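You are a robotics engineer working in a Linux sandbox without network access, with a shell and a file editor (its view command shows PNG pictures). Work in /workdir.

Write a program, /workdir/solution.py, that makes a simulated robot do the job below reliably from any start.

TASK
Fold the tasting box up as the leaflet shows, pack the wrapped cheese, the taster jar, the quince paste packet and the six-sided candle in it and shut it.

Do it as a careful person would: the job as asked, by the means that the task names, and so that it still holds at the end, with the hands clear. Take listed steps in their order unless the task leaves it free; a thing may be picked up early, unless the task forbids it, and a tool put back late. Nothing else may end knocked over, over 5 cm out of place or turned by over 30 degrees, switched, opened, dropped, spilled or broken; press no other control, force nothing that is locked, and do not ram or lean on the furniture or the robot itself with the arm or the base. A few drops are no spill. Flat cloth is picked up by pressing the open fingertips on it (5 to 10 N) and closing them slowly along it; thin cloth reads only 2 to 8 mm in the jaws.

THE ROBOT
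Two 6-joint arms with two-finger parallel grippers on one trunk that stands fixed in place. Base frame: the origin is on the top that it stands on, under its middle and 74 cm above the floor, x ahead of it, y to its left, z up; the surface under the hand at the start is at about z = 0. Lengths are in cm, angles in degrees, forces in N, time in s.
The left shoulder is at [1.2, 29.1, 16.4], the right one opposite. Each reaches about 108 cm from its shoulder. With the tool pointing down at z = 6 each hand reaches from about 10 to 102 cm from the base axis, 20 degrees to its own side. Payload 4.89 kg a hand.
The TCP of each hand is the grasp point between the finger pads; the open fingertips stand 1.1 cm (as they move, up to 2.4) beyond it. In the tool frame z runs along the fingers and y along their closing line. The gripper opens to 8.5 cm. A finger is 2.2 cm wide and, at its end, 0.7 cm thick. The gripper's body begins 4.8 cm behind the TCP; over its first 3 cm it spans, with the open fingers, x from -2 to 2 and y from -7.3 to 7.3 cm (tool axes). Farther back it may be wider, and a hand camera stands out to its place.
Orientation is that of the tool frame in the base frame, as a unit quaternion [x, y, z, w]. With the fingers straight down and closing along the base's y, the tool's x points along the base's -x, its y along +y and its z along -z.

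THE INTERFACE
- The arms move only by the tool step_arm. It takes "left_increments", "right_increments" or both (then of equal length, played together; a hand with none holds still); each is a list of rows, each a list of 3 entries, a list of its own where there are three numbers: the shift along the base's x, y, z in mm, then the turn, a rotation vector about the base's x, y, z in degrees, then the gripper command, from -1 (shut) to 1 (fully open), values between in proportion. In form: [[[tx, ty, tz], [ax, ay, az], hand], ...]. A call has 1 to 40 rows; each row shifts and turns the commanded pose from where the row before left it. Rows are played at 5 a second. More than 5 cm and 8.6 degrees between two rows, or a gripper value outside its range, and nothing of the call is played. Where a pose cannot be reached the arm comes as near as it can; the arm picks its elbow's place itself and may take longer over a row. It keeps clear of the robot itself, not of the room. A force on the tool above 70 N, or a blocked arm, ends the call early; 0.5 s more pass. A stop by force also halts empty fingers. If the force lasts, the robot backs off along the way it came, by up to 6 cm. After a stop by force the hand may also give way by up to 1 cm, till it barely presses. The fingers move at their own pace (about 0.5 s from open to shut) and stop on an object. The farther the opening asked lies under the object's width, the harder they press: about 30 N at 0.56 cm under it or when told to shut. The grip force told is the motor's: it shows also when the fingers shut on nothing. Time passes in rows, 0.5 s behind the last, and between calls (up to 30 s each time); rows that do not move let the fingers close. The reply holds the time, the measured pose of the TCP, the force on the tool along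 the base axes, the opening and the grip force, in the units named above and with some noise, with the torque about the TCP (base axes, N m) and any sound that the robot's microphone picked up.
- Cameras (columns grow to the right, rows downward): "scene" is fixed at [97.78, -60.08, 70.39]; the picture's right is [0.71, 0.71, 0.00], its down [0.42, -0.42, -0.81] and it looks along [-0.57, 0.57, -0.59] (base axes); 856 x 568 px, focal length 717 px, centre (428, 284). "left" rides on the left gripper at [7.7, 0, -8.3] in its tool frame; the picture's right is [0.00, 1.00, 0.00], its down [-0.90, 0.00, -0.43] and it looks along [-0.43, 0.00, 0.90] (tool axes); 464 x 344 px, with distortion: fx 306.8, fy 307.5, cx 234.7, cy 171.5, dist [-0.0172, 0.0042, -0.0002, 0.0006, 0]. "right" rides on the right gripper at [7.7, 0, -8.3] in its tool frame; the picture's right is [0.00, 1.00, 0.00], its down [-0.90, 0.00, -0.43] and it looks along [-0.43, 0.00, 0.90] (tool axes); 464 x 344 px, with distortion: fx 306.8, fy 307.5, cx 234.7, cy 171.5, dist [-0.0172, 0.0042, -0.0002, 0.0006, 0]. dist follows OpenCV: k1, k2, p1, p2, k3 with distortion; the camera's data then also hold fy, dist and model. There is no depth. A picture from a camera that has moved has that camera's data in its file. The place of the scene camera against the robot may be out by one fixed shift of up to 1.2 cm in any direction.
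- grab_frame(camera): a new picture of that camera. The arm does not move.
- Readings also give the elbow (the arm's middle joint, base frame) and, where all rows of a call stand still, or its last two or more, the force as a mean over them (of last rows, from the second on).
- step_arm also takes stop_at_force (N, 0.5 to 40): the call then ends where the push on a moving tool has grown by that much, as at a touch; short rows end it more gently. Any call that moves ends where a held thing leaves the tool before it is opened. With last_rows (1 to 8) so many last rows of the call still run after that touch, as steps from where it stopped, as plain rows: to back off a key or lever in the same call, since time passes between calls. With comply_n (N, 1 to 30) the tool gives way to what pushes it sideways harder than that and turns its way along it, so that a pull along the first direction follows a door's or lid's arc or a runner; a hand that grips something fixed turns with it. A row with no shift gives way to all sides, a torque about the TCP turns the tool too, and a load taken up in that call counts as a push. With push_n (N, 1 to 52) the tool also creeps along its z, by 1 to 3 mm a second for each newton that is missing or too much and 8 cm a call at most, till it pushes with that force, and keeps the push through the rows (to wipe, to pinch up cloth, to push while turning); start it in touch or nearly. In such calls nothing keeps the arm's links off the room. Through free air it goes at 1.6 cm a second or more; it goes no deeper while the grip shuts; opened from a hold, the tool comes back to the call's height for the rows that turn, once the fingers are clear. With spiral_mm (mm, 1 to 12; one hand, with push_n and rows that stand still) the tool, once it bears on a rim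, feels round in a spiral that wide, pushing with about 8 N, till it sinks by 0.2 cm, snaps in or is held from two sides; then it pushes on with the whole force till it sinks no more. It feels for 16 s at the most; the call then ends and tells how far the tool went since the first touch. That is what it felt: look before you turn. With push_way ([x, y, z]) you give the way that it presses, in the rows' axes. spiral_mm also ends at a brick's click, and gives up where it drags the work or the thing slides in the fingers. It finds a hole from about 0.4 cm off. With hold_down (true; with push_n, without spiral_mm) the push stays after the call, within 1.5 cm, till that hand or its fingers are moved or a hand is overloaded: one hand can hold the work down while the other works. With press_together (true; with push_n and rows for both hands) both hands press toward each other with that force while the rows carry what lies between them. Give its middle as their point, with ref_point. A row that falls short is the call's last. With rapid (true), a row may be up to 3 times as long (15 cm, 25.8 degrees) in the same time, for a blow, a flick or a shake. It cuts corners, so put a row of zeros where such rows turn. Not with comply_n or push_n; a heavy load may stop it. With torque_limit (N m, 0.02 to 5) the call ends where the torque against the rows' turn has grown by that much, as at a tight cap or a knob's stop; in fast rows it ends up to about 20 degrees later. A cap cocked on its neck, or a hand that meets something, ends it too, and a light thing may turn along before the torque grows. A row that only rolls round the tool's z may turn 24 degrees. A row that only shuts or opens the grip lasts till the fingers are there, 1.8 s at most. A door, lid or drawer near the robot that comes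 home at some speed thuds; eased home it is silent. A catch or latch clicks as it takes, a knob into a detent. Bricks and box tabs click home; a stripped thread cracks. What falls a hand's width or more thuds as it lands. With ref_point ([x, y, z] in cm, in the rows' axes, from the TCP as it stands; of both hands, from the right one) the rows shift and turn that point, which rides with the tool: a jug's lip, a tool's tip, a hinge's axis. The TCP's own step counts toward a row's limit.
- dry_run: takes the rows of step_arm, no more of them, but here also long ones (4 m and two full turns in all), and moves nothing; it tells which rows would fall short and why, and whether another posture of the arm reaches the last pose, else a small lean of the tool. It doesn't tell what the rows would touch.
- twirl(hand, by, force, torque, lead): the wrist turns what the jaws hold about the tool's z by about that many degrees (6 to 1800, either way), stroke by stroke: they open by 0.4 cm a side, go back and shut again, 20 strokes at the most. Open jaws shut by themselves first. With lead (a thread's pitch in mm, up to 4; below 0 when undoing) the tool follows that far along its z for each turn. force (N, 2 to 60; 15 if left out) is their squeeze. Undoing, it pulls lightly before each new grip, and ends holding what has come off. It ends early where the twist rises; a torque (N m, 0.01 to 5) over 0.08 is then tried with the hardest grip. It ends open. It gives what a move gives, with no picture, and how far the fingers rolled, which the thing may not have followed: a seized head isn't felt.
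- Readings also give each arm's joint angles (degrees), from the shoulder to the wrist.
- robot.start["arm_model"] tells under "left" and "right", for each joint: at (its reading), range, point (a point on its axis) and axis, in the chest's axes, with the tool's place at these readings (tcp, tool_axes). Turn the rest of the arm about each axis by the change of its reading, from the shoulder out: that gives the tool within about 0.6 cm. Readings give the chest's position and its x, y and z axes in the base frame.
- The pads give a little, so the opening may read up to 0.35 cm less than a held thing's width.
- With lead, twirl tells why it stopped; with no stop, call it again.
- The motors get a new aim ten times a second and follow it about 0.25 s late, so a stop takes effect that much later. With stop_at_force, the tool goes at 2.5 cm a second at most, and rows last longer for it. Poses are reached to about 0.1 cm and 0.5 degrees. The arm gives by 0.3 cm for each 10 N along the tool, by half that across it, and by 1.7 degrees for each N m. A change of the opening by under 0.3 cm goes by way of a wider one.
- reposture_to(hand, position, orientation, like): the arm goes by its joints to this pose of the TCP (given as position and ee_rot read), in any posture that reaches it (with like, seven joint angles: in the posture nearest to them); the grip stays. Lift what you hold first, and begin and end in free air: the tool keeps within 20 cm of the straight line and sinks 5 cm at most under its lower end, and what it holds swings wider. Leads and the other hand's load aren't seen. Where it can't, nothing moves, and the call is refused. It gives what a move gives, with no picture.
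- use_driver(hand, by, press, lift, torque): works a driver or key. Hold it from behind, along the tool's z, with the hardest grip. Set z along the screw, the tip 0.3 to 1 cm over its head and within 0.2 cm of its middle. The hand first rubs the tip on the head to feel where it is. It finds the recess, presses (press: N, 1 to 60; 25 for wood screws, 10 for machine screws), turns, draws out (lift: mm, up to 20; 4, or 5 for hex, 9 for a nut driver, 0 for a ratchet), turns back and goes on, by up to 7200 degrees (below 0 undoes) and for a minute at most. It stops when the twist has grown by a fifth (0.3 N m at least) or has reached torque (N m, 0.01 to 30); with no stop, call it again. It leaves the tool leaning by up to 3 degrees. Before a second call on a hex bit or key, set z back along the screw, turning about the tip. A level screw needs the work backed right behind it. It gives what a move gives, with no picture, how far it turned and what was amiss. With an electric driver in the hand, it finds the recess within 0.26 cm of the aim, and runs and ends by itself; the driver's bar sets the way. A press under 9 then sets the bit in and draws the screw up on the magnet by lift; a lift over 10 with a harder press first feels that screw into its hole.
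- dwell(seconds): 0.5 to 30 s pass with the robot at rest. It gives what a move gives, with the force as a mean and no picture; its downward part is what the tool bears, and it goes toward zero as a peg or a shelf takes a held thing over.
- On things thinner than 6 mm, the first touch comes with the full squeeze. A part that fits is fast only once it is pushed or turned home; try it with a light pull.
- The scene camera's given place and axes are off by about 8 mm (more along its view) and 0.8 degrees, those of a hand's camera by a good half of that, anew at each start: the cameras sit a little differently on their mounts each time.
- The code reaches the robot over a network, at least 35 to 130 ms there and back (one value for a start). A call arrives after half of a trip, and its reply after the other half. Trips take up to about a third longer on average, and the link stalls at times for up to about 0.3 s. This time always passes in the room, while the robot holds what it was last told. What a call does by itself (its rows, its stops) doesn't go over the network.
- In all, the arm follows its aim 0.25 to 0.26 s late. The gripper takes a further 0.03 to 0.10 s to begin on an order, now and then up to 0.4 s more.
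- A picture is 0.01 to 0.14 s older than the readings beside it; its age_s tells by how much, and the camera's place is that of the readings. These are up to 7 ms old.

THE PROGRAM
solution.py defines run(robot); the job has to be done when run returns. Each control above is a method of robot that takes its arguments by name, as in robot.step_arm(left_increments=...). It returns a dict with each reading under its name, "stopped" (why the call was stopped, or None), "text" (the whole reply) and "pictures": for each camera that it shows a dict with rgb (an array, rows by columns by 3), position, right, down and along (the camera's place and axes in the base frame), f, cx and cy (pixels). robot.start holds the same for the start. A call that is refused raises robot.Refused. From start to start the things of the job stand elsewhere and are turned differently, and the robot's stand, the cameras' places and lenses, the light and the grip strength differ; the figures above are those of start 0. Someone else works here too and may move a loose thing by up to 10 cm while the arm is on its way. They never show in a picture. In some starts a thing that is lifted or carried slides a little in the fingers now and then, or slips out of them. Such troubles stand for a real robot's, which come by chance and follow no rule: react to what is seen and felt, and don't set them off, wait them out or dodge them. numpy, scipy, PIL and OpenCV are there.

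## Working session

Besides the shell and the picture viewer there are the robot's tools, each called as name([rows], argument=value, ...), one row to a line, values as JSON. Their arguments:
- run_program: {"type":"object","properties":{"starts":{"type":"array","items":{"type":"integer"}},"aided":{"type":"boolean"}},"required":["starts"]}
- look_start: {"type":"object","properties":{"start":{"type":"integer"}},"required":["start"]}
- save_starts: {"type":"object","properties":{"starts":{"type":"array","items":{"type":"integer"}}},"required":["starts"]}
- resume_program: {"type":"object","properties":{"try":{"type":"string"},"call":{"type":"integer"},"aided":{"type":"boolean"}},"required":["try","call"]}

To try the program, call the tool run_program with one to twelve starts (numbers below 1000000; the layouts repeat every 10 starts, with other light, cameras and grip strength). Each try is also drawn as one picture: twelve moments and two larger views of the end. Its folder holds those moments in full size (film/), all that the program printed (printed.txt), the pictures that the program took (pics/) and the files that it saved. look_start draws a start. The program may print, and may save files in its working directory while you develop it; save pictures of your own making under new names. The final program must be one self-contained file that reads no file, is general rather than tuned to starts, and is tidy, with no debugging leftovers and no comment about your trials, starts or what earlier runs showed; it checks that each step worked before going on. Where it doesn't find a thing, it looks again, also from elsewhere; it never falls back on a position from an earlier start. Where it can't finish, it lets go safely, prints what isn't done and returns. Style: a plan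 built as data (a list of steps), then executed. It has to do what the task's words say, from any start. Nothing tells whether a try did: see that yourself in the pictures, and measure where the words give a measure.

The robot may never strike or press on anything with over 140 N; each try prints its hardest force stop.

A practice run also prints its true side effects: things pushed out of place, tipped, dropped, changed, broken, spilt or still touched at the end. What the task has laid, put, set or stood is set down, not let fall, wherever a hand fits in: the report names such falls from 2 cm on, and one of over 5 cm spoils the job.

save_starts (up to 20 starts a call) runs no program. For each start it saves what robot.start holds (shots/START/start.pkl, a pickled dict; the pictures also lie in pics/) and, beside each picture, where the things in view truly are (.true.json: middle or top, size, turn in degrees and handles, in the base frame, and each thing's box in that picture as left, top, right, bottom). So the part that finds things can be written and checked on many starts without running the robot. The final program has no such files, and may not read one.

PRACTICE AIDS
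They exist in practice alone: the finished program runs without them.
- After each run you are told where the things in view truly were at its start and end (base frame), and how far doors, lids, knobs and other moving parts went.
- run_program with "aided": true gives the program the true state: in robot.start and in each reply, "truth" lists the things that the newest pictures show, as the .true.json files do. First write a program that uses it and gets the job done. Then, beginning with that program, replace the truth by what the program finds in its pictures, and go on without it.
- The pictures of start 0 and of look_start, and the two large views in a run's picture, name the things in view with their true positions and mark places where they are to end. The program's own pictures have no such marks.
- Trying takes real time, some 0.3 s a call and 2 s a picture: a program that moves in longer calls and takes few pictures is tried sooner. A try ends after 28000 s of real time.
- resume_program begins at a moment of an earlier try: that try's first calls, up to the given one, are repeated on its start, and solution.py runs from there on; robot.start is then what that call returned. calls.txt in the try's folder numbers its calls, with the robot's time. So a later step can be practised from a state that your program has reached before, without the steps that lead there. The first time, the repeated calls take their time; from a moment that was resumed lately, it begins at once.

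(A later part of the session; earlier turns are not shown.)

```bash
cd /workdir; cat src/d_sight.py
```

```text
# ---------------------------------------------------------------- seeing

def ramp(value, low, high):
    return np.clip((value - low) / (high - low), 0, 1)


def tints(rgb):
    """Red against green and green against blue, free of brightness."""
    log = np.log(rgb + 6)
    return log[..., 0] - log[..., 1], log[..., 1] - log[..., 2]


def like_card(rgb):
    a, b = tints(rgb)
    return ramp(a, .03, .11) * ramp(a, .62, .48) * ramp(b, .1, .2) * ramp(b, .85, .65)


def like_table(rgb):
    a, b = tints(rgb)
    return ramp(a, -.14, -.24) * ramp(b, .22, .14) * ramp(b, -.3, -.2)


def like_background(rgb):
    a, b = tints(rgb)
    return ramp(a + np.minimum(b, 0), -.04, -.14)


def like_paper(rgb):
    a, b = tints(rgb)
    return ramp(a, -.14, -.06) * ramp(a, .2, .12) * ramp(b, -.14, -.05) * ramp(b, .32, .2) * ramp(rgb[..., 1], 45, 70)


def like_red(rgb):
    a, b = tints(rgb)
    return ramp(a, .5, .8) * ramp(b, .6, .4)


def like_yellow(rgb):
    a, b = tints(rgb)
    return ramp(a, -.05, .03) * ramp(b, .55, .8)


def like_thing(rgb):
    return 1 - like_background(rgb)


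LOOKS = {'white': like_paper, 'red': like_red, 'yellow': like_yellow}


class View:
    """A picture, its camera and the robot's own parts that hide something in it."""

    def __init__(self, camera, picture, poses, fixes):
        self.camera, self.fixes = camera, fixes
        self.rgb = picture['rgb'].astype(np.float32)
        self.position = np.array(picture['position'], float)
        self.axes = np.column_stack([picture[name] for name in ('right', 'down', 'along')])
        self.focal = np.array([picture['f'], picture.get('fy', picture['f'])])
        self.centre = np.array([picture['cx'], picture['cy']])
        self.dist = picture.get('dist', np.zeros(5))
        coarse = np.dstack(np.meshgrid(*(np.arange(2, n + 2, 4) for n in self.rgb.shape[1::-1])))
        rays = np.dstack([(coarse - self.centre) / self.focal, np.ones(coarse.shape[:2])]) @ self.axes.T
        self.depth = first_hit(self.position, rays, robot_balls(poses, camera))

    @property
    def eye(self):
        return self.position + self.axes @ self.fixes[self.camera][:3]

    def project(self, points):
        """Pixels of points, and whether they lie in the picture."""
        axes = self.axes @ Rotation.from_rotvec(self.fixes[self.camera][3:], degrees=True).as_matrix()
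        d = (points - self.eye) @ axes
        x, y = np.clip(np.moveaxis(d[..., :2] / np.maximum(d[..., 2:], .1), -1, 0), -1.5, 1.5)
        k1, k2, p1, p2, k3 = self.dist
        r = x * x + y * y
        s = 1 + r * (k1 + r * (k2 + r * k3))
        pixels = self.centre + self.focal * np.stack([x * s + 2 * p1 * x * y + p2 * (r + 2 * x * x),
                                                      y * s + 2 * p2 * x * y + p1 * (r + 2 * y * y)], -1)
        return pixels, (d[..., 2] > 3) & ((pixels > 4) & (pixels < np.array(self.rgb.shape[1::-1]) - 5)).all(-1)

    def colours(self, pixels):
        return np.stack([map_coordinates(self.rgb[..., c], [pixels[..., 1], pixels[..., 0]], order=1, mode='nearest')
                         for c in range(3)], -1)

    def shows(self, points):
        """Pixels of points, and whether nothing of the robot is in the way."""
        pixels, seen = self.project(points)
        column, row = (pixels[seen] // 4).astype(int).T
        seen[seen] = self.depth[row, column] > np.linalg.norm(points[seen] - self.eye, axis=-1)
        return pixels, seen


def robot_balls(poses, camera):
    """The balls (x, y, z, radius) of the robot that may be in a camera's way."""
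    parts = [MAST]
    for hand, pose in poses.items():
        some = np.column_stack([arm_balls(hand, [pose])[0], RADII])
        parts.append(np.vstack([some[LINKS], some[-8:]]) if hand == camera else some)
    return np.vstack(parts)


def first_hit(eye, rays, parts):
    """How far each ray goes from the eye before it meets one of the balls."""
    middles = parts[:, :3] - eye
    along = rays / np.linalg.norm(rays, axis=-1, keepdims=True) @ middles.T
    hit = (dot(middles, middles) - along ** 2 < (parts[:, 3] + .2) ** 2) & (along > 0)
    return np.where(hit, along, np.inf).min(-1)


def border(outline, spacing=.7):
    """Points along a convex outline, each with its outward normal."""
    outline, found = np.asarray(outline, float), []
    for a, b in zip(outline, np.roll(outline, -1, 0)):
        normal = unit([b[1] - a[1], a[0] - b[0]])
        normal *= np.sign(normal @ (a - outline.mean(0)))
        n = max(1, round(np.linalg.norm(b - a) / spacing))
        found += [[*(a + (b - a) * (k + .5) / n), 0, *normal, 0] for k in range(n)]
    return np.array(found)


BORDERS = [border(panel.outline) for panel in PANELS.values()]
EDGE_PANEL = np.repeat(np.arange(len(PANELS)), [len(some) for some in BORDERS])
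EDGE_POINT, EDGE_NORMAL = np.split(np.vstack(BORDERS), 2, 1)
EDGE_POINT[(EDGE_POINT[:, 1] < -20.7) & (np.abs(np.abs(EDGE_POINT[:, 0]) - 5) < 1.7), 1] -= .28      # the tabs
BLOOM = .45                                 # pixels by which bright card spreads over the dark table


def carried(frames, panels, points):
    """Points of the flat blank, each taken along by its panel."""
    R, t = (np.array([frames[name][i] for name in PANELS])[panels] for i in (0, 1))
    return (R @ points[..., None])[..., 0] + t


def silhouette(frames, eye):
    """The box's outline as an eye sees it: panels, points of the blank, and points just outside of them."""
    at = carried(frames, EDGE_PANEL, EDGE_POINT)
    up, out = (carried(frames, EDGE_PANEL, EDGE_POINT + d) - at for d in (UP, EDGE_NORMAL))
    ray = at + up * CARD / 2 - eye
    upper = (dot(up, ray) < 0) != (dot(out, ray) < 0)
    at = at + up * CARD * upper[:, None]
    away = np.cross(np.cross(up, out), ray)
    away *= np.sign(dot(away, out + up * np.where(upper, 1, -1)[:, None]))[:, None]
    beside = at + .5 * away / np.linalg.norm(away, axis=1, keepdims=True)
    free = np.ones(len(at), bool)
    for name, edge in zip(PANELS, BORDERS):
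        R, t = frames[name]
        origin, rays = (eye - t) @ R, (beside - eye) @ R
        hit = origin + rays * ((CARD / 2 - origin[2]) / rays[:, 2:])
        free &= (hit @ edge[:, 3:].T - dot(edge[:, :3], edge[:, 3:])).max(1) > .15
    return EDGE_PANEL[free], (EDGE_POINT + UP * CARD * upper[:, None])[free], beside[free]


def find_edges(view, frames, reach):
    """Where the picture has the box's outline, looking `reach` cm to both sides of the expected one."""
    panels, points, beside = silhouette(frames, view.eye)
    at = carried(frames, panels, points)
    pixels, seen = view.shows(at)
    panels, points, at, beside, pixels = (a[seen] for a in (panels, points, at, beside, pixels))
    normals = view.project(beside)[0] - pixels
    scale = 2 * np.linalg.norm(normals, axis=1, keepdims=True)
    normals *= 2 / scale
    far = int(np.clip(reach * scale.max(initial=0), 2, 40))
    s = np.arange(-far - 4, far + 5)
    colours = view.colours(pixels[:, None] + s[:, None] * normals[:, None])
    card, back, s = like_card(colours), like_background(colours), s[4:-4]
    fit = np.minimum(card[:, :-8] + card[:, 1:-7] + card[:, 2:-6], back[:, 6:-2] + back[:, 7:-1] + back[:, 8:]) / 3
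    step = colours[:, 3:-5, 0] - colours[:, 5:-3, 0]
    fit = (fit > .6) * (np.abs(s) <= reach * scale + 2) * np.maximum(step, 0) / (1 + np.abs(s) / (reach * scale + 2))
    found, pixels = fit.max(1) > 6, pixels + s[fit.argmax(1), None] * normals
    colours = view.colours(pixels[:, None] + np.arange(-3.5, 3.6, .5)[:, None] * normals[:, None])
    warmth = colours @ [1, -.6, -.2]
    inner, outer = warmth[:, :3].mean(1, keepdims=True), warmth[:, -3:].mean(1, keepdims=True)
    offset = ((warmth[:, 3:-3] - outer) / np.maximum(inner - outer, 1)).sum(1) / 2 - 2.25
    found &= np.abs(offset) < 1.5
    return [a[found] for a in (panels, points, pixels + (offset[:, None] - BLOOM) * normals, normals, scale[:, 0])], len(found)


Fit = namedtuple('Fit', 'place angles doubt share count')
MOUNT_ERROR = {'left': [.3] * 3 + [.35] * 3, 'right': [.3] * 3 + [.35] * 3, 'scene': [.6] * 3 + [.6] * 3}


def fit_box(views, place, angles, loose, reaches=(1.2, .6, .3), cameras=()):
    """Fits the box's place, the `loose` angles (name: spread) and the `cameras`' mounts to the outline in views."""
    fixes = views[0].fixes
    prior = np.concatenate([place, [angles.get(name, 0) for name in loose], np.zeros(6 * len(cameras))])
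    spread = np.concatenate([[3, 3, 10], list(loose.values())] + [MOUNT_ERROR[name] for name in cameras])
    x = np.concatenate([prior[:3 + len(loose)]] + [fixes[name] for name in cameras])

    def frames_of(x):
        fixes.update(zip(cameras, x[3 + len(loose):].reshape(-1, 6)))
        return panel_frames(x[:3], {**angles, **dict(zip(loose, x[3:]))})

    def misses(x):
        frames = frames_of(x)
        return np.concatenate([dot(view.project(carried(frames, panels, points))[0] - pixels, normals)
                               / np.hypot(1, .06 * scale) for view, (panels, points, pixels, normals, scale) in edges])

    for reach in reaches:
        edges, expected = zip(*(find_edges(view, frames_of(x), reach) for view in views))
        edges = list(zip(views, edges))
        for width in (1 + 5 * reach, .5 + 3 * reach, .5 + reach):
            miss = misses(x)
            slope = np.column_stack([(misses(x + d) - miss) / .01 for d in .01 * np.eye(len(x))])
            weighed = slope.T / (1 + (miss / width) ** 2) ** 2 / 3
            spreads = np.linalg.inv(weighed @ slope + np.diag(spread ** -2.))
            x = x - spreads @ (weighed @ miss + (x - prior) / spread ** 2)
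    good = int((np.abs(misses(x)) < 1.5).sum())
    doubt = np.sqrt(np.diag(spreads))
    return Fit(x[:3], {**angles, **dict(zip(loose, x[3:]))}, dict(zip(['x', 'y', 'yaw', *loose], doubt)),
               good / max(1, sum(expected)), good)


def plan_view(views, like, z, xs, ys):
    """A level plane as the views show it: 1 where it looks alike, -1 where not, 0 where it is not seen."""
    points = np.dstack([*np.meshgrid(xs, ys, indexing='ij'), np.full((len(xs), len(ys)), z)])
    total, weight = np.zeros(points.shape[:2]), np.full(points.shape[:2], .02)
    for view in views:
        pixels, seen = view.shows(points)
        near = (50 / np.linalg.norm(points[seen] - view.eye, axis=-1)) ** 2
        total[seen] += near * (2 * like(view.colours(pixels[seen])) - 1)
        weight[seen] += near
    return total / weight


def match(views, pattern, area, cell, yaws, allowed=None):
    """The best place in an area (x0, x1, y0, y1) for a pattern: layers of look, height, points and weight."""
    half = int(max(np.linalg.norm(points, axis=1).max() for _, _, points, _ in pattern) / cell) + 2
    xs, ys = (np.arange(a - half * cell, b + (half + 1) * cell, cell) for a, b in (area[:2], area[2:]))
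    planes = {key: plan_view(views, *key, xs, ys) for key in {layer[:2] for layer in pattern}}
    spots = np.dstack(np.meshgrid(xs[half:-half], ys[half:-half], indexing='ij'))
    barred = 0 if allowed is None else 9 * ~allowed(spots)
    best = -np.inf, None
    for yaw in yaws:
        score = 0
        for like, z, points, weight in pattern:
            kernel = np.zeros((2 * half + 1,) * 2)
            np.add.at(kernel, tuple(np.rint(points @ turn(yaw)[:2, :2].T / cell).astype(int).T + half), weight / len(points))
            score = score + cv2.filter2D(planes[like, z], -1, kernel)[half:-half, half:-half]
        score = score - barred
        if score.max() > best[0]:
            best = score.max(), np.array([*spots[score >= score.max()][0], yaw])
    return best


def band(outlines, low, high, cell):
    """Points that lie from `low` to `high` outside of some convex outlines (under 0: inside)."""
    corners = np.vstack(outlines)
    points = np.dstack(np.meshgrid(*(np.arange(a - high, b + high, cell) for a, b in
                                     zip(corners.min(0), corners.max(0))))).reshape(-1, 2)
    edges = [border(outline, 99) for outline in outlines]
    out = np.min([(points @ e[:, 3:5].T - dot(e[:, :3], e[:, 3:])).max(1) for e in edges], 0)
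    return points[(out >= low) & (out <= high)]


def box_pattern(angles):
    lying = [corners[:, :2] for corners in panel_corners(angles).values() if corners[:, 2].max() < 2.5]
    return [(like_card, .2, band(lying, -99, .1, 1), .6), (like_card, .2, band(lying, .6, 3.5, 1), -.4)]


def leaflet_pattern():
    half, across = BOARD_WIDTH / 2, np.arange(-20.5, 21)
    pattern = [(like_table, 0, np.array([(x, y) for x in across for y in (-1, -2)]), .15)]
    for up in (1, 8, 15, 22, 28.5):
        _, y, z = BOARD_UP * up
        pattern += [(like_paper, z, np.array([(x, y) for x in across]), .11),
                    (like_paper, z, np.array([(s * (half + x), y) for s in (1, -1) for x in (1, 2, 3)]), -.04)]
    _, y, z = BOARD_UP * (BOARD_LENGTH + 2)
    return pattern + [(like_paper, z, np.array([(x, y) for x in across]), -.1)]


def thing_pattern(thing, cell):
    outline = [thing.outline]
    return [(like_thing, thing.height / 2, band(outline, -9, -.1, cell), .25),
            (like_thing, thing.height / 2, band(outline, .2, 1.1, cell), -.3),
            (LOOKS[thing.middle], thing.height, band(outline, -9, -1, cell), .25),
            (LOOKS[thing.rim], thing.height - .3, band(outline, -.45, -.05, cell), .2)]


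def find_table(views):
    """The table's top as a rectangle: its place and half sizes."""
    xs, ys = np.arange(-45, 100, .5), np.arange(-100, 100, .5)
    top = cv2.morphologyEx(np.uint8(plan_view(views, like_table, 0, xs, ys) > .1), cv2.MORPH_OPEN, np.ones((7, 7)))
    _, labels, stats, _ = cv2.connectedComponentsWithStats(top)
    big = stats[:, cv2.CC_STAT_AREA] > .08 * top.sum()
    i, j = np.nonzero(top * big[labels])
    middle, size, yaw = cv2.minAreaRect(np.float32(np.column_stack([xs[i], ys[j]])))
    return np.array([*middle, yaw]), np.array(size) / 2 + .7
```

```bash
cd /workdir; cat dev/xlib.py; echo -----; cat dev/ops.py
```

```text
import numpy as np, time, re
from scipy.spatial.transform import Rotation as Rot
np.set_printoptions(precision=2, suppress=True, linewidth=200)
def unit(v):
    v=np.asarray(v,float); return v/np.linalg.norm(v)
def rot(axis,deg): return Rot.from_rotvec(unit(axis)*np.radians(deg)).as_matrix()
def tool(z,x=None,y=None):
    z=unit(z)
    if x is not None:
        x=np.asarray(x,float); x=unit(x-z*(x@z)); y=np.cross(z,x)
    else:
        y=np.asarray(y,float); y=unit(y-z*(y@z)); x=np.cross(y,z)
    return np.column_stack([x,y,z])
LIM=np.array([[-170,170],[-95,112],[2,164],[-66,273],[-170,170],[-175,175]],float)
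def ik(h,p,R,flip=False):
    m=np.array([1,1 if h=='left' else -1,1]); z=R[:,2]*m; x=R[:,0]*m
    W=np.asarray(p)*m-24.2*z-[6,42,16.39]; d=np.hypot(W[0],W[1])
    if d<13.5: return None
    q1=-(np.arctan2(W[1],W[0])+np.arcsin(13.4/d)); e=np.array([np.cos(q1),-np.sin(q1),0]); n=np.array([np.sin(q1),np.cos(q1),0])
    q6=np.arccos(np.clip(-z@n,-1,1))*(-1 if flip else 1); w=(z+np.cos(q6)*n)/np.sin(q6); a=np.arctan2(-w@e,-w[2])
    u=np.cos(a)*e-np.sin(a)*np.array([0,0,1.]); V=W-10*u; r,hh=V@e,V[2]
    c=(r*r+hh*hh-42.5**2-39.2**2)/(2*42.5*39.2)
    if abs(c)>1: return None
    q4=np.arccos(c); q2=np.arctan2(r,hh)-np.arctan2(39.2*np.sin(q4),42.5+39.2*np.cos(q4))
    q7=np.arctan2(np.cross(-u,x)@-z,-u@x)
    q=np.degrees([q1,q2,q4,q2+q4-a,q6,q7]); q[3]=(q[3]+66)%360-66
    return q
def margin(q): return -99 if q is None else float(min((q-LIM[:,0]).min(),(LIM[:,1]-q).min()))
class X:
    def __init__(s,robot):
        s.r=robot; s.last=robot.start; s.cmd={}; s.g={}; s.truth={}
        for h in ('left','right'):
            s.sync(h); w=s.last[h+'_grip_width']; s.g[h]=1.0 if w>8.3 else -1.0 if w<0.6 else w/4.25-1
        s.note(robot.start)
    def sync(s,h): s.cmd[h]=s.pose(h)
    def pose(s,h): return np.array(s.last[h+'_position']),Rot.from_quat(s.last[h+'_ee_rot']).as_matrix()
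    def note(s,r):
        t=r.get('truth')
        if t:
            if isinstance(t,dict): t=t.get('things',t)
            for o in t: s.truth[o['name']]=dict(o,clock=r.get('clock',s.last.get('clock')))
    def rows(s,h,way,mm,dg):
        p,R=s.cmd[h]; out=[]
        for w in way:
            q,Q=np.asarray(w[0],float),w[1]
            g=w[2] if len(w)>2 else s.g[h]
            if margin(ik(h,q,Q))<3: print('!!LIMIT',h,q,ik(h,q,Q))
            rv=Rot.from_matrix(Q@R.T).as_rotvec(degrees=True); d=(q-p)*10
            n=max(1,int(np.ceil(max(np.linalg.norm(d)/mm,np.linalg.norm(rv)/dg))))
            out+=[[list(d/n),list(rv/n),g]]*n; p,R=q,Q; s.g[h]=g
        s.cmd[h]=(p,R); return out
    def go(s,left=None,right=None,mm=30,dg=7,hold=0,**kw):
        rows={h:s.rows(h,w,mm,dg) for h,w in (('left',left),('right',right)) if w}
        n=max(len(v) for v in rows.values())+hold
        for h in rows: rows[h]+=[[[0,0,0],[0,0,0],s.g[h]]]*(n-len(rows[h]))
        for i in range(0,n,40):
            s.last=s.r.step_arm(**{h+'_increments':v[i:i+40] for h,v in rows.items()},**kw); s.note(s.last)
            ex=[l for l in s.last['text'].split('\n') if not re.match(r'(clock|left_|right_|chest|stops so far|left joints|right joints|stopped)',l)]
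            if ex: print('TEXT',[e[:300] for e in ex])
            if s.last['stopped']:
                if 'as much as was asked' not in s.last['stopped']: print('STOPPED',s.last['stopped'][:200])
                for h in rows: s.sync(h)
                break
        return s.last
    def grab(s,c):
        r=s.r.grab_frame(camera=c); s.note(r); return r
    def show(s,tag='',hs=('left','right')):
        print(tag,'t=%.1f'%s.last['clock'],*[f"{h[0]}: {np.array(s.last[h+'_position'])} e{np.array(s.last[h+'_position'])-s.cmd[h][0]} F{np.array(s.last[h+'_ft_force'])} w{s.last[h+'_grip_width']}" for h in hs])
    def angles(s,tag=''):
        b=s.truth['tasting box']
        now={''.join(w[0] for w in n[12:].split())if len(n)>15 else n[12:]:round(t['now']) for n,t in s.truth.items() if 'now' in t}; old=getattr(s,'old',{}); s.old=now
        print(' ',tag,*b['centre'][:2],b['yaw'],b['tilt'],*[f'{n}={v}' for n,v in now.items() if old.get(n,0)!=v])
    def frame(s):
        b=s.truth['tasting box']; return np.array([*b['centre'][:2],0.]),rot([0,0,1],b['yaw'])
    def touch(s,h,d,f=4,mm=2):
        p,R=s.cmd[h]; r=s.go(**{h:[(p+np.array(d),R)]},mm=mm,stop_at_force=f); return bool(r['stopped'])
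    def shift(s,h,d,**kw):
        p,R=s.cmd[h]; return s.go(**{h:[(p+np.array(d),R)]},**kw)
def tiplen(w): return -3.29+np.sqrt(32.5-(w/2-.6)**2)
UP=np.array([0,0,1.])
def sind(a): return np.sin(np.radians(a))
def cosd(a): return np.cos(np.radians(a))
class Hinge:
    """u outward, z up from the table, s along; finger +1 = outer finger's pad tip edge, -1 = inner finger's, 0 = middle"""
    def __init__(s,x,h,o,d,cam):
        s.x,s.h=x,h; c,B=x.frame() if not hasattr(x,'fr') else x.fr; s.o=c+B@np.array([*o,0.]); s.d=B@np.array([*d,0.]); s.cam=B@np.array([*cam,0.])
    def __call__(s,u,z,al=0,w=8.5,f=1,along=0,side=0):
        R=tool(-UP*cosd(al)-s.d*sind(al),x=s.cam); out=s.d*cosd(al)-UP*sind(al)
        if side: R=rot(out,side)@R
        return (s.o+u*s.d+z*UP+along*s.cam-f*w/2*out-tiplen(w)*R[:,2],R,w/4.25-1)
    def tip(s,f=1):
        p,R=s.x.pose(s.h); w=4.25*(s.x.g[s.h]+1); out=R[:,1]*np.sign(R[:,1]@s.d); q=p+f*w/2*out+tiplen(w)*R[:,2]-s.o
        return np.array([q@s.d,q[2]])
    def force(s):
        F=np.array(s.x.last[s.h+'_ft_force']); return np.array([F@s.d,F[2]])
    def go(s,way,**kw): return s.x.go(**{s.h:way},**kw)
    def log(s,t): print(t,s.tip(),'F',s.force(),'w',s.x.last[s.h+'_grip_width'],end=''); s.x.angles()
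    def arc(s,r,t,z0=0,al=3.5,w=8.5): return s(r*cosd(t)+.1*sind(t),z0+r*sind(t)+.12*(1-cosd(t))-(.1 if t==0 else 0),al,w)
    def lift(s,L,mid=18,top=27,load=11,pre=.3,shrink=0,al=3.5,w=8.5):
        x=s.x; s.go([s(L+.6,9,al,w),s(L+.6,.5,al,w)],hold=1); x.touch(s.h,[0,0,-1.5],f=3); z0=s.tip()[1]
        r=L-pre; s.go([s(L+.5,z0-.05,al,w)])
        for k in range(6):
            s.go([s.arc(r,0,z0)],hold=3,mm=4); F=s.force(); s.log(f'pre z0={z0:.2f} r={r:.2f}')
            if F[0]>load-1.5: break
            r-=min(.3,(load+.5-F[0])/30)
        s.go([s.arc(r-shrink*t,t,z0) for t in np.arange(3,mid+1,3)],hold=1); s.log('mid')
        s.go([s.arc(r-shrink*t,t,z0) for t in np.arange(mid+3,top+1,3)],hold=1); s.log('lifted')
        s.go([s(L+.7,r*sind(top),al,w),s(L+.7,.4,al,w),s(L+.5,z0,al,w)]); s.log('free')
        return r,z0
    def push(s,L,t,r=3.85,al=15,w=8.5):
        if t<90-al:
            cu,cz=L*cosd(t)+.15*sind(t),.15+L*sind(t)-.15*cosd(t); d=np.interp(t,[8,20,90-al],[.35,1,L-r])
            return s(cu-d*sind(al),cz-d*cosd(al),al,w)
        return s(r*cosd(t)+.15*sind(t),.15+r*sind(t)-.15*cosd(t),al,w)
def hold(x,h,tip,z,xd,f=35):
    c,B=x.frame(); R=B@tool(z,x=xd); p=c+B@np.array(tip,float)-2.38*R[:,2]
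    x.go(**{h:[(p+[0,0,12],R,-1),(p+[0,0,1.2],R,-1)]}); x.touch(h,[0,0,-3]); x.shift(h,[0,0,0],hold=6,push_n=f,hold_down=True,push_way=[0,0,-1],comply_n=2); x.show('held',(h,))

def free(x,h,dz=5):
    x.shift(h,[0,0,dz],hold=2); x.sync(h)
def drag(x,pts,Rs,c2,yaw2,f=10):
    c,B=x.frame(); yaw=np.degrees(np.arctan2(B[1,0],B[0,0]))
    def at(h,k,z):
        M=rot(UP,(yaw2-yaw)*k); R=M@B@Rs[h]
        return (c+(np.array([*c2,0])-c)*k+M@B@[*pts[h],z]-2.38*R[:,2],R,-1)
    x.go(**{h:[at(h,0,12),at(h,0,1)] for h in pts},hold=1)
    x.go(**{h:[at(h,0,.1)] for h in pts},mm=3,hold=2); x.show('down')
    n=int(max(np.linalg.norm(at(h,1,0)[0]-at(h,0,0)[0]) for h in pts)/.5)+1
    x.go(**{h:[at(h,k/n,.1) for k in range(1,n+1)] for h in pts},hold=2,push_n=f,push_way=[0,0,-1]); x.show('dragged'); x.angles()
    x.go(**{h:[(x.cmd[h][0]+[0,0,6],x.cmd[h][1])] for h in pts},hold=2); x.angles()
    for h in pts: x.sync(h)
-----
def wall(x,h,sg,y,cam,top=164):
    H=Hinge(x,h,[9.12*sg,y],[sg,0],cam)
    r,z0=H.lift(5.3,load=15,pre=.5); r+=.1
    H.go([H.arc(r,0,z0)],mm=5,hold=2)
    H.go([H.arc(r,t,z0) for t in range(3,31,3)]+[H.arc(np.interp(t,[30,70],[r,4.2]),t,z0,al=np.interp(t,[30,60],[3.5,15])) for t in range(33,71,4)]+[H.push(5.3,t,4.2) for t in range(75,top+1,5)],hold=1)
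    c=top
    for k in range(4):
        H.go([H.push(5.3,c,4.2)],hold=2); u,z=H.tip(); a=np.degrees(np.arctan2(z-.15,u))+2; H.log(f'over {c:.0f} {a:.1f}')
        if a>top-1.5: break
        c+=top-a
    H.go([H.push(5.3,t,4.2) for t in range(top,60,-10)]+[H(3,8,5)],hold=1); H.log('rest')
def ears(x,h,end):
    for sg in (1,-1):
        H=Hinge(x,h,[9.12*sg,9.3*end],[sg,0],[0,end])
        def ear(p,r=3.4,w=6.5):
            h=1.1*abs(sind(p))+.5*abs(cosd(p))+.15
            return H(-r*sind(p)+h*cosd(p)+.45,2.3,0,w,-1,along=r*cosd(p)+h*sind(p))
        a=ear(-70); H.go([(a[0]+[0,0,7],a[1],a[2]),a],hold=1)
        H.go([ear(p) for p in range(-70,151,10)],hold=1); H.log('ear')
        H.go([H(.15,2.3,0,2.6,1,along=-3.4)],hold=2,mm=8); H.log('support')
        H.go([H(1.5,2.3,0,6.5,1,along=-3.4)],hold=2); H.go([H(1.5,9,0,6.5,1,along=-3.4)],hold=1); H.log('ear rest')
def front_up(x,h):
    H=Hinge(x,h,[0,-9.7],[0,-1],[-1,0]); r=9.5
    S=lambda t,a,dz=0: H(r*cosd(t),r*sind(t)+dz,0,0,0,along=-a-1.1)
    H.go([S(0,9.3,9),S(0,9.3,.5)],hold=1); x.touch(h,[0,0,-1.5],f=3); z0=H.tip(0)[1]
    a=8.4; H.go([S(0,9.2,z0)])
    for k in range(6):
        H.go([S(0,a,z0-.05)],hold=3,mm=4); F=-np.array(x.last[h+'_ft_force'])@H.cam; H.log(f'pre {z0:.2f} a={a:.2f} P={F:.1f}')
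        if F>7: break
        a-=min(.3,(9-F)/30)
    H.go([S(t,a,z0) for t in range(3,22,3)],hold=1); H.log(f"21 P={-np.array(x.last[h+'_ft_force'])@H.cam:.1f}")
    H.go([S(t,a,z0) for t in range(24,37,3)]+[S(36,10),H(14,6,10,0,0,along=-10)],hold=1); H.log('rest')
def front_push(x,h):
    H=Hinge(x,h,[0,-9.7],[0,-1],[-1,0])
    H.go([H(12.5,6,45),H(12,.55,45)],hold=1); H.go([H(10,.55,45)],mm=4,stop_at_force=8); H.log('under')
    H.go([H(np.interp(t,[0,60],[10,8.3])*cosd(t)+.15*sind(t),.55*cosd(t)+np.interp(t,[0,60],[10,8.3])*sind(t),np.interp(t,[20,70],[45,20])) for t in range(5,93,4)],hold=1); H.log('up')
    H.go([H(4,9,25),H(10,11,30),H(11,6,40,4.1)],hold=1); H.log('out')
def front_roll(x,h):
    H=Hinge(x,h,[0,-9.7],[0,-1],[-1,0])
    H.go([H(13,7,40,4.1,-1),H(12,3.6,40,4.1,-1)]+[H(8.7*cosd(t)+.7*sind(t),8.7*sind(t),40,4.1,-1) for t in range(25,91,5)],hold=1); H.log('in')
    def roll(p,r=3.4):
        hu,hz=np.interp(p,[0,90,180],[0,-.2,-.62]),5.45
        iu,iz=hu-r*sind(p)+.15*cosd(p),hz+r*cosd(p)+.15*sind(p); al=np.interp(p,[60,90,135,170],[40,25,10,0])
        return H(iu,iz,al,4.1 if p<60 else (.17-iu)/cosd(al),-1)
    for p0,p1 in ((0,45),(45,90),(90,120),(120,150),(150,170),(170,180)):
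        H.go([roll(p) for p in range(p0+5,p1+1,5)],hold=2); H.log(f'roll {p1}')
        if p1 in (90,150): x.grab('scene')
    H.go([H(-.3,2.05,0,0,0)],hold=4); H.log('squeeze')
    H.go([H(-.3,2.05,0,4,0)],hold=3); H.log('open')
    H.go([H(-.3,14,0,4,0)],hold=1); H.log('away'); x.grab('scene'); x.grab(h)
def flap(x,h,o,d,cam,L,top,load=15):
    H=Hinge(x,h,o,d,cam); rr=L-1.1
    r,z0=H.lift(L,load=load,pre=.5); r+=.1
    H.go([H.arc(r,0,z0)],mm=5,hold=2)
    H.go([H.arc(r,t,z0) for t in range(3,31,3)]+[H.arc(np.interp(t,[30,70],[r,rr]),t,z0,al=np.interp(t,[30,60],[3.5,15])) for t in range(33,71,4)]+[H.push(L,t,rr) for t in range(75,top+1,5)],hold=1)
    c=top
    for k in range(4):
        H.go([H.push(L,c,rr)],hold=2); u,z=H.tip(); a=np.degrees(np.arctan2(z-.15,u))+2; H.log(f'over {c:.0f} {a:.1f}')
        if a>top-1.5: break
        c+=top-a
    H.go([H.push(L,t,rr) for t in range(top,40,-10)]+[H(5,8,5)],hold=1); H.log('rest')
def away(x,h,p=None):
    p=p or [42,30 if h=='left' else -34,25]
    x.go(**{h:[(np.array([*x.cmd[h][0][:2],max(18,x.cmd[h][0][2])]),x.cmd[h][1]),(np.array(p,float),tool([0,0,-1],x=[-1,0,0]))]})
def pack(x,h,name,at,w):
    o=x.truth[name]; c,B=x.frame(); p=np.array([*o['centre'][:2],0.])
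    base=np.array([6,42 if h=='left' else -42,0.])
    def best(ang,step,p):
        a0=np.degrees(np.arctan2(*(base-p)[1::-1])); return ang+step*np.round((a0-ang)/step)
    ya=best(o['yaw']+(90 if 'candle' in name else 0),180 if 'quince' in name else 60,p); R=tool(-UP,x=[cosd(ya),sind(ya),0])
    g=min(1,(w+2)/4.25-1); z=.5+tiplen(w)
    x.go(**{h:[(p+[0,0,16],R,g),(p+[0,0,z+.3],R,g)]},hold=1); x.go(**{h:[(p+[0,0,z],R,(w-.8)/4.25-1)]},hold=4); x.show(name,(h,))
    q=c+B@[*at,0]; d=B@[*at,0]; yb=best(np.degrees(np.arctan2(d[1],d[0])),180,q); Q=tool(-UP,x=[cosd(yb),sind(yb),0])
    x.go(**{h:[(p+[0,0,14],R),(q+[0,0,14],Q),(q+[0,0,z+1.2],Q)]},hold=1); x.touch(h,[0,0,-2],f=3); x.show('set',(h,))
    x.go(**{h:[(x.cmd[h][0],Q,(w+1)/4.25-1)]},hold=3); x.shift(h,[0,0,12])
def lidpt(x,tb,tl,a,n,xx=0):
    c,B=x.frame() if not hasattr(x,'fr') else x.fr; g=tb+tl
    return c+B@[xx,9.65+5.3*cosd(tb)+a*cosd(g)+n*sind(g),.15+5.3*sind(tb)+a*sind(g)-n*cosd(g)]
def lean(x,al,cam):
    c,B=x.frame() if not hasattr(x,'fr') else x.fr
    return B@tool([0,-sind(al),-cosd(al)],x=cam)
def flappt(x,tb,tl,ph,s,n):
    c,B=x.fr; g=tb+tl+ph
    return lidpt(x,tb,tl,18.29,0)+B@[0,s*cosd(g)+n*sind(g),s*sind(g)-n*cosd(g)]
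def vblock(x,tl,back=0,zz=3.8):
    c,B=x.fr; al=min(np.arange(0,80,.1),key=lambda a:abs(zz+8.5*sind(a)-5.6-(8.5*cosd(a)-.25)/np.tan(np.radians(tl))))
    R=lean(x,al,[-1,0,0]); return (c+B@[0,9.9+back-4.25*cosd(al),zz+4.25*sind(al)]-1.1*R[:,2],R,1)
```

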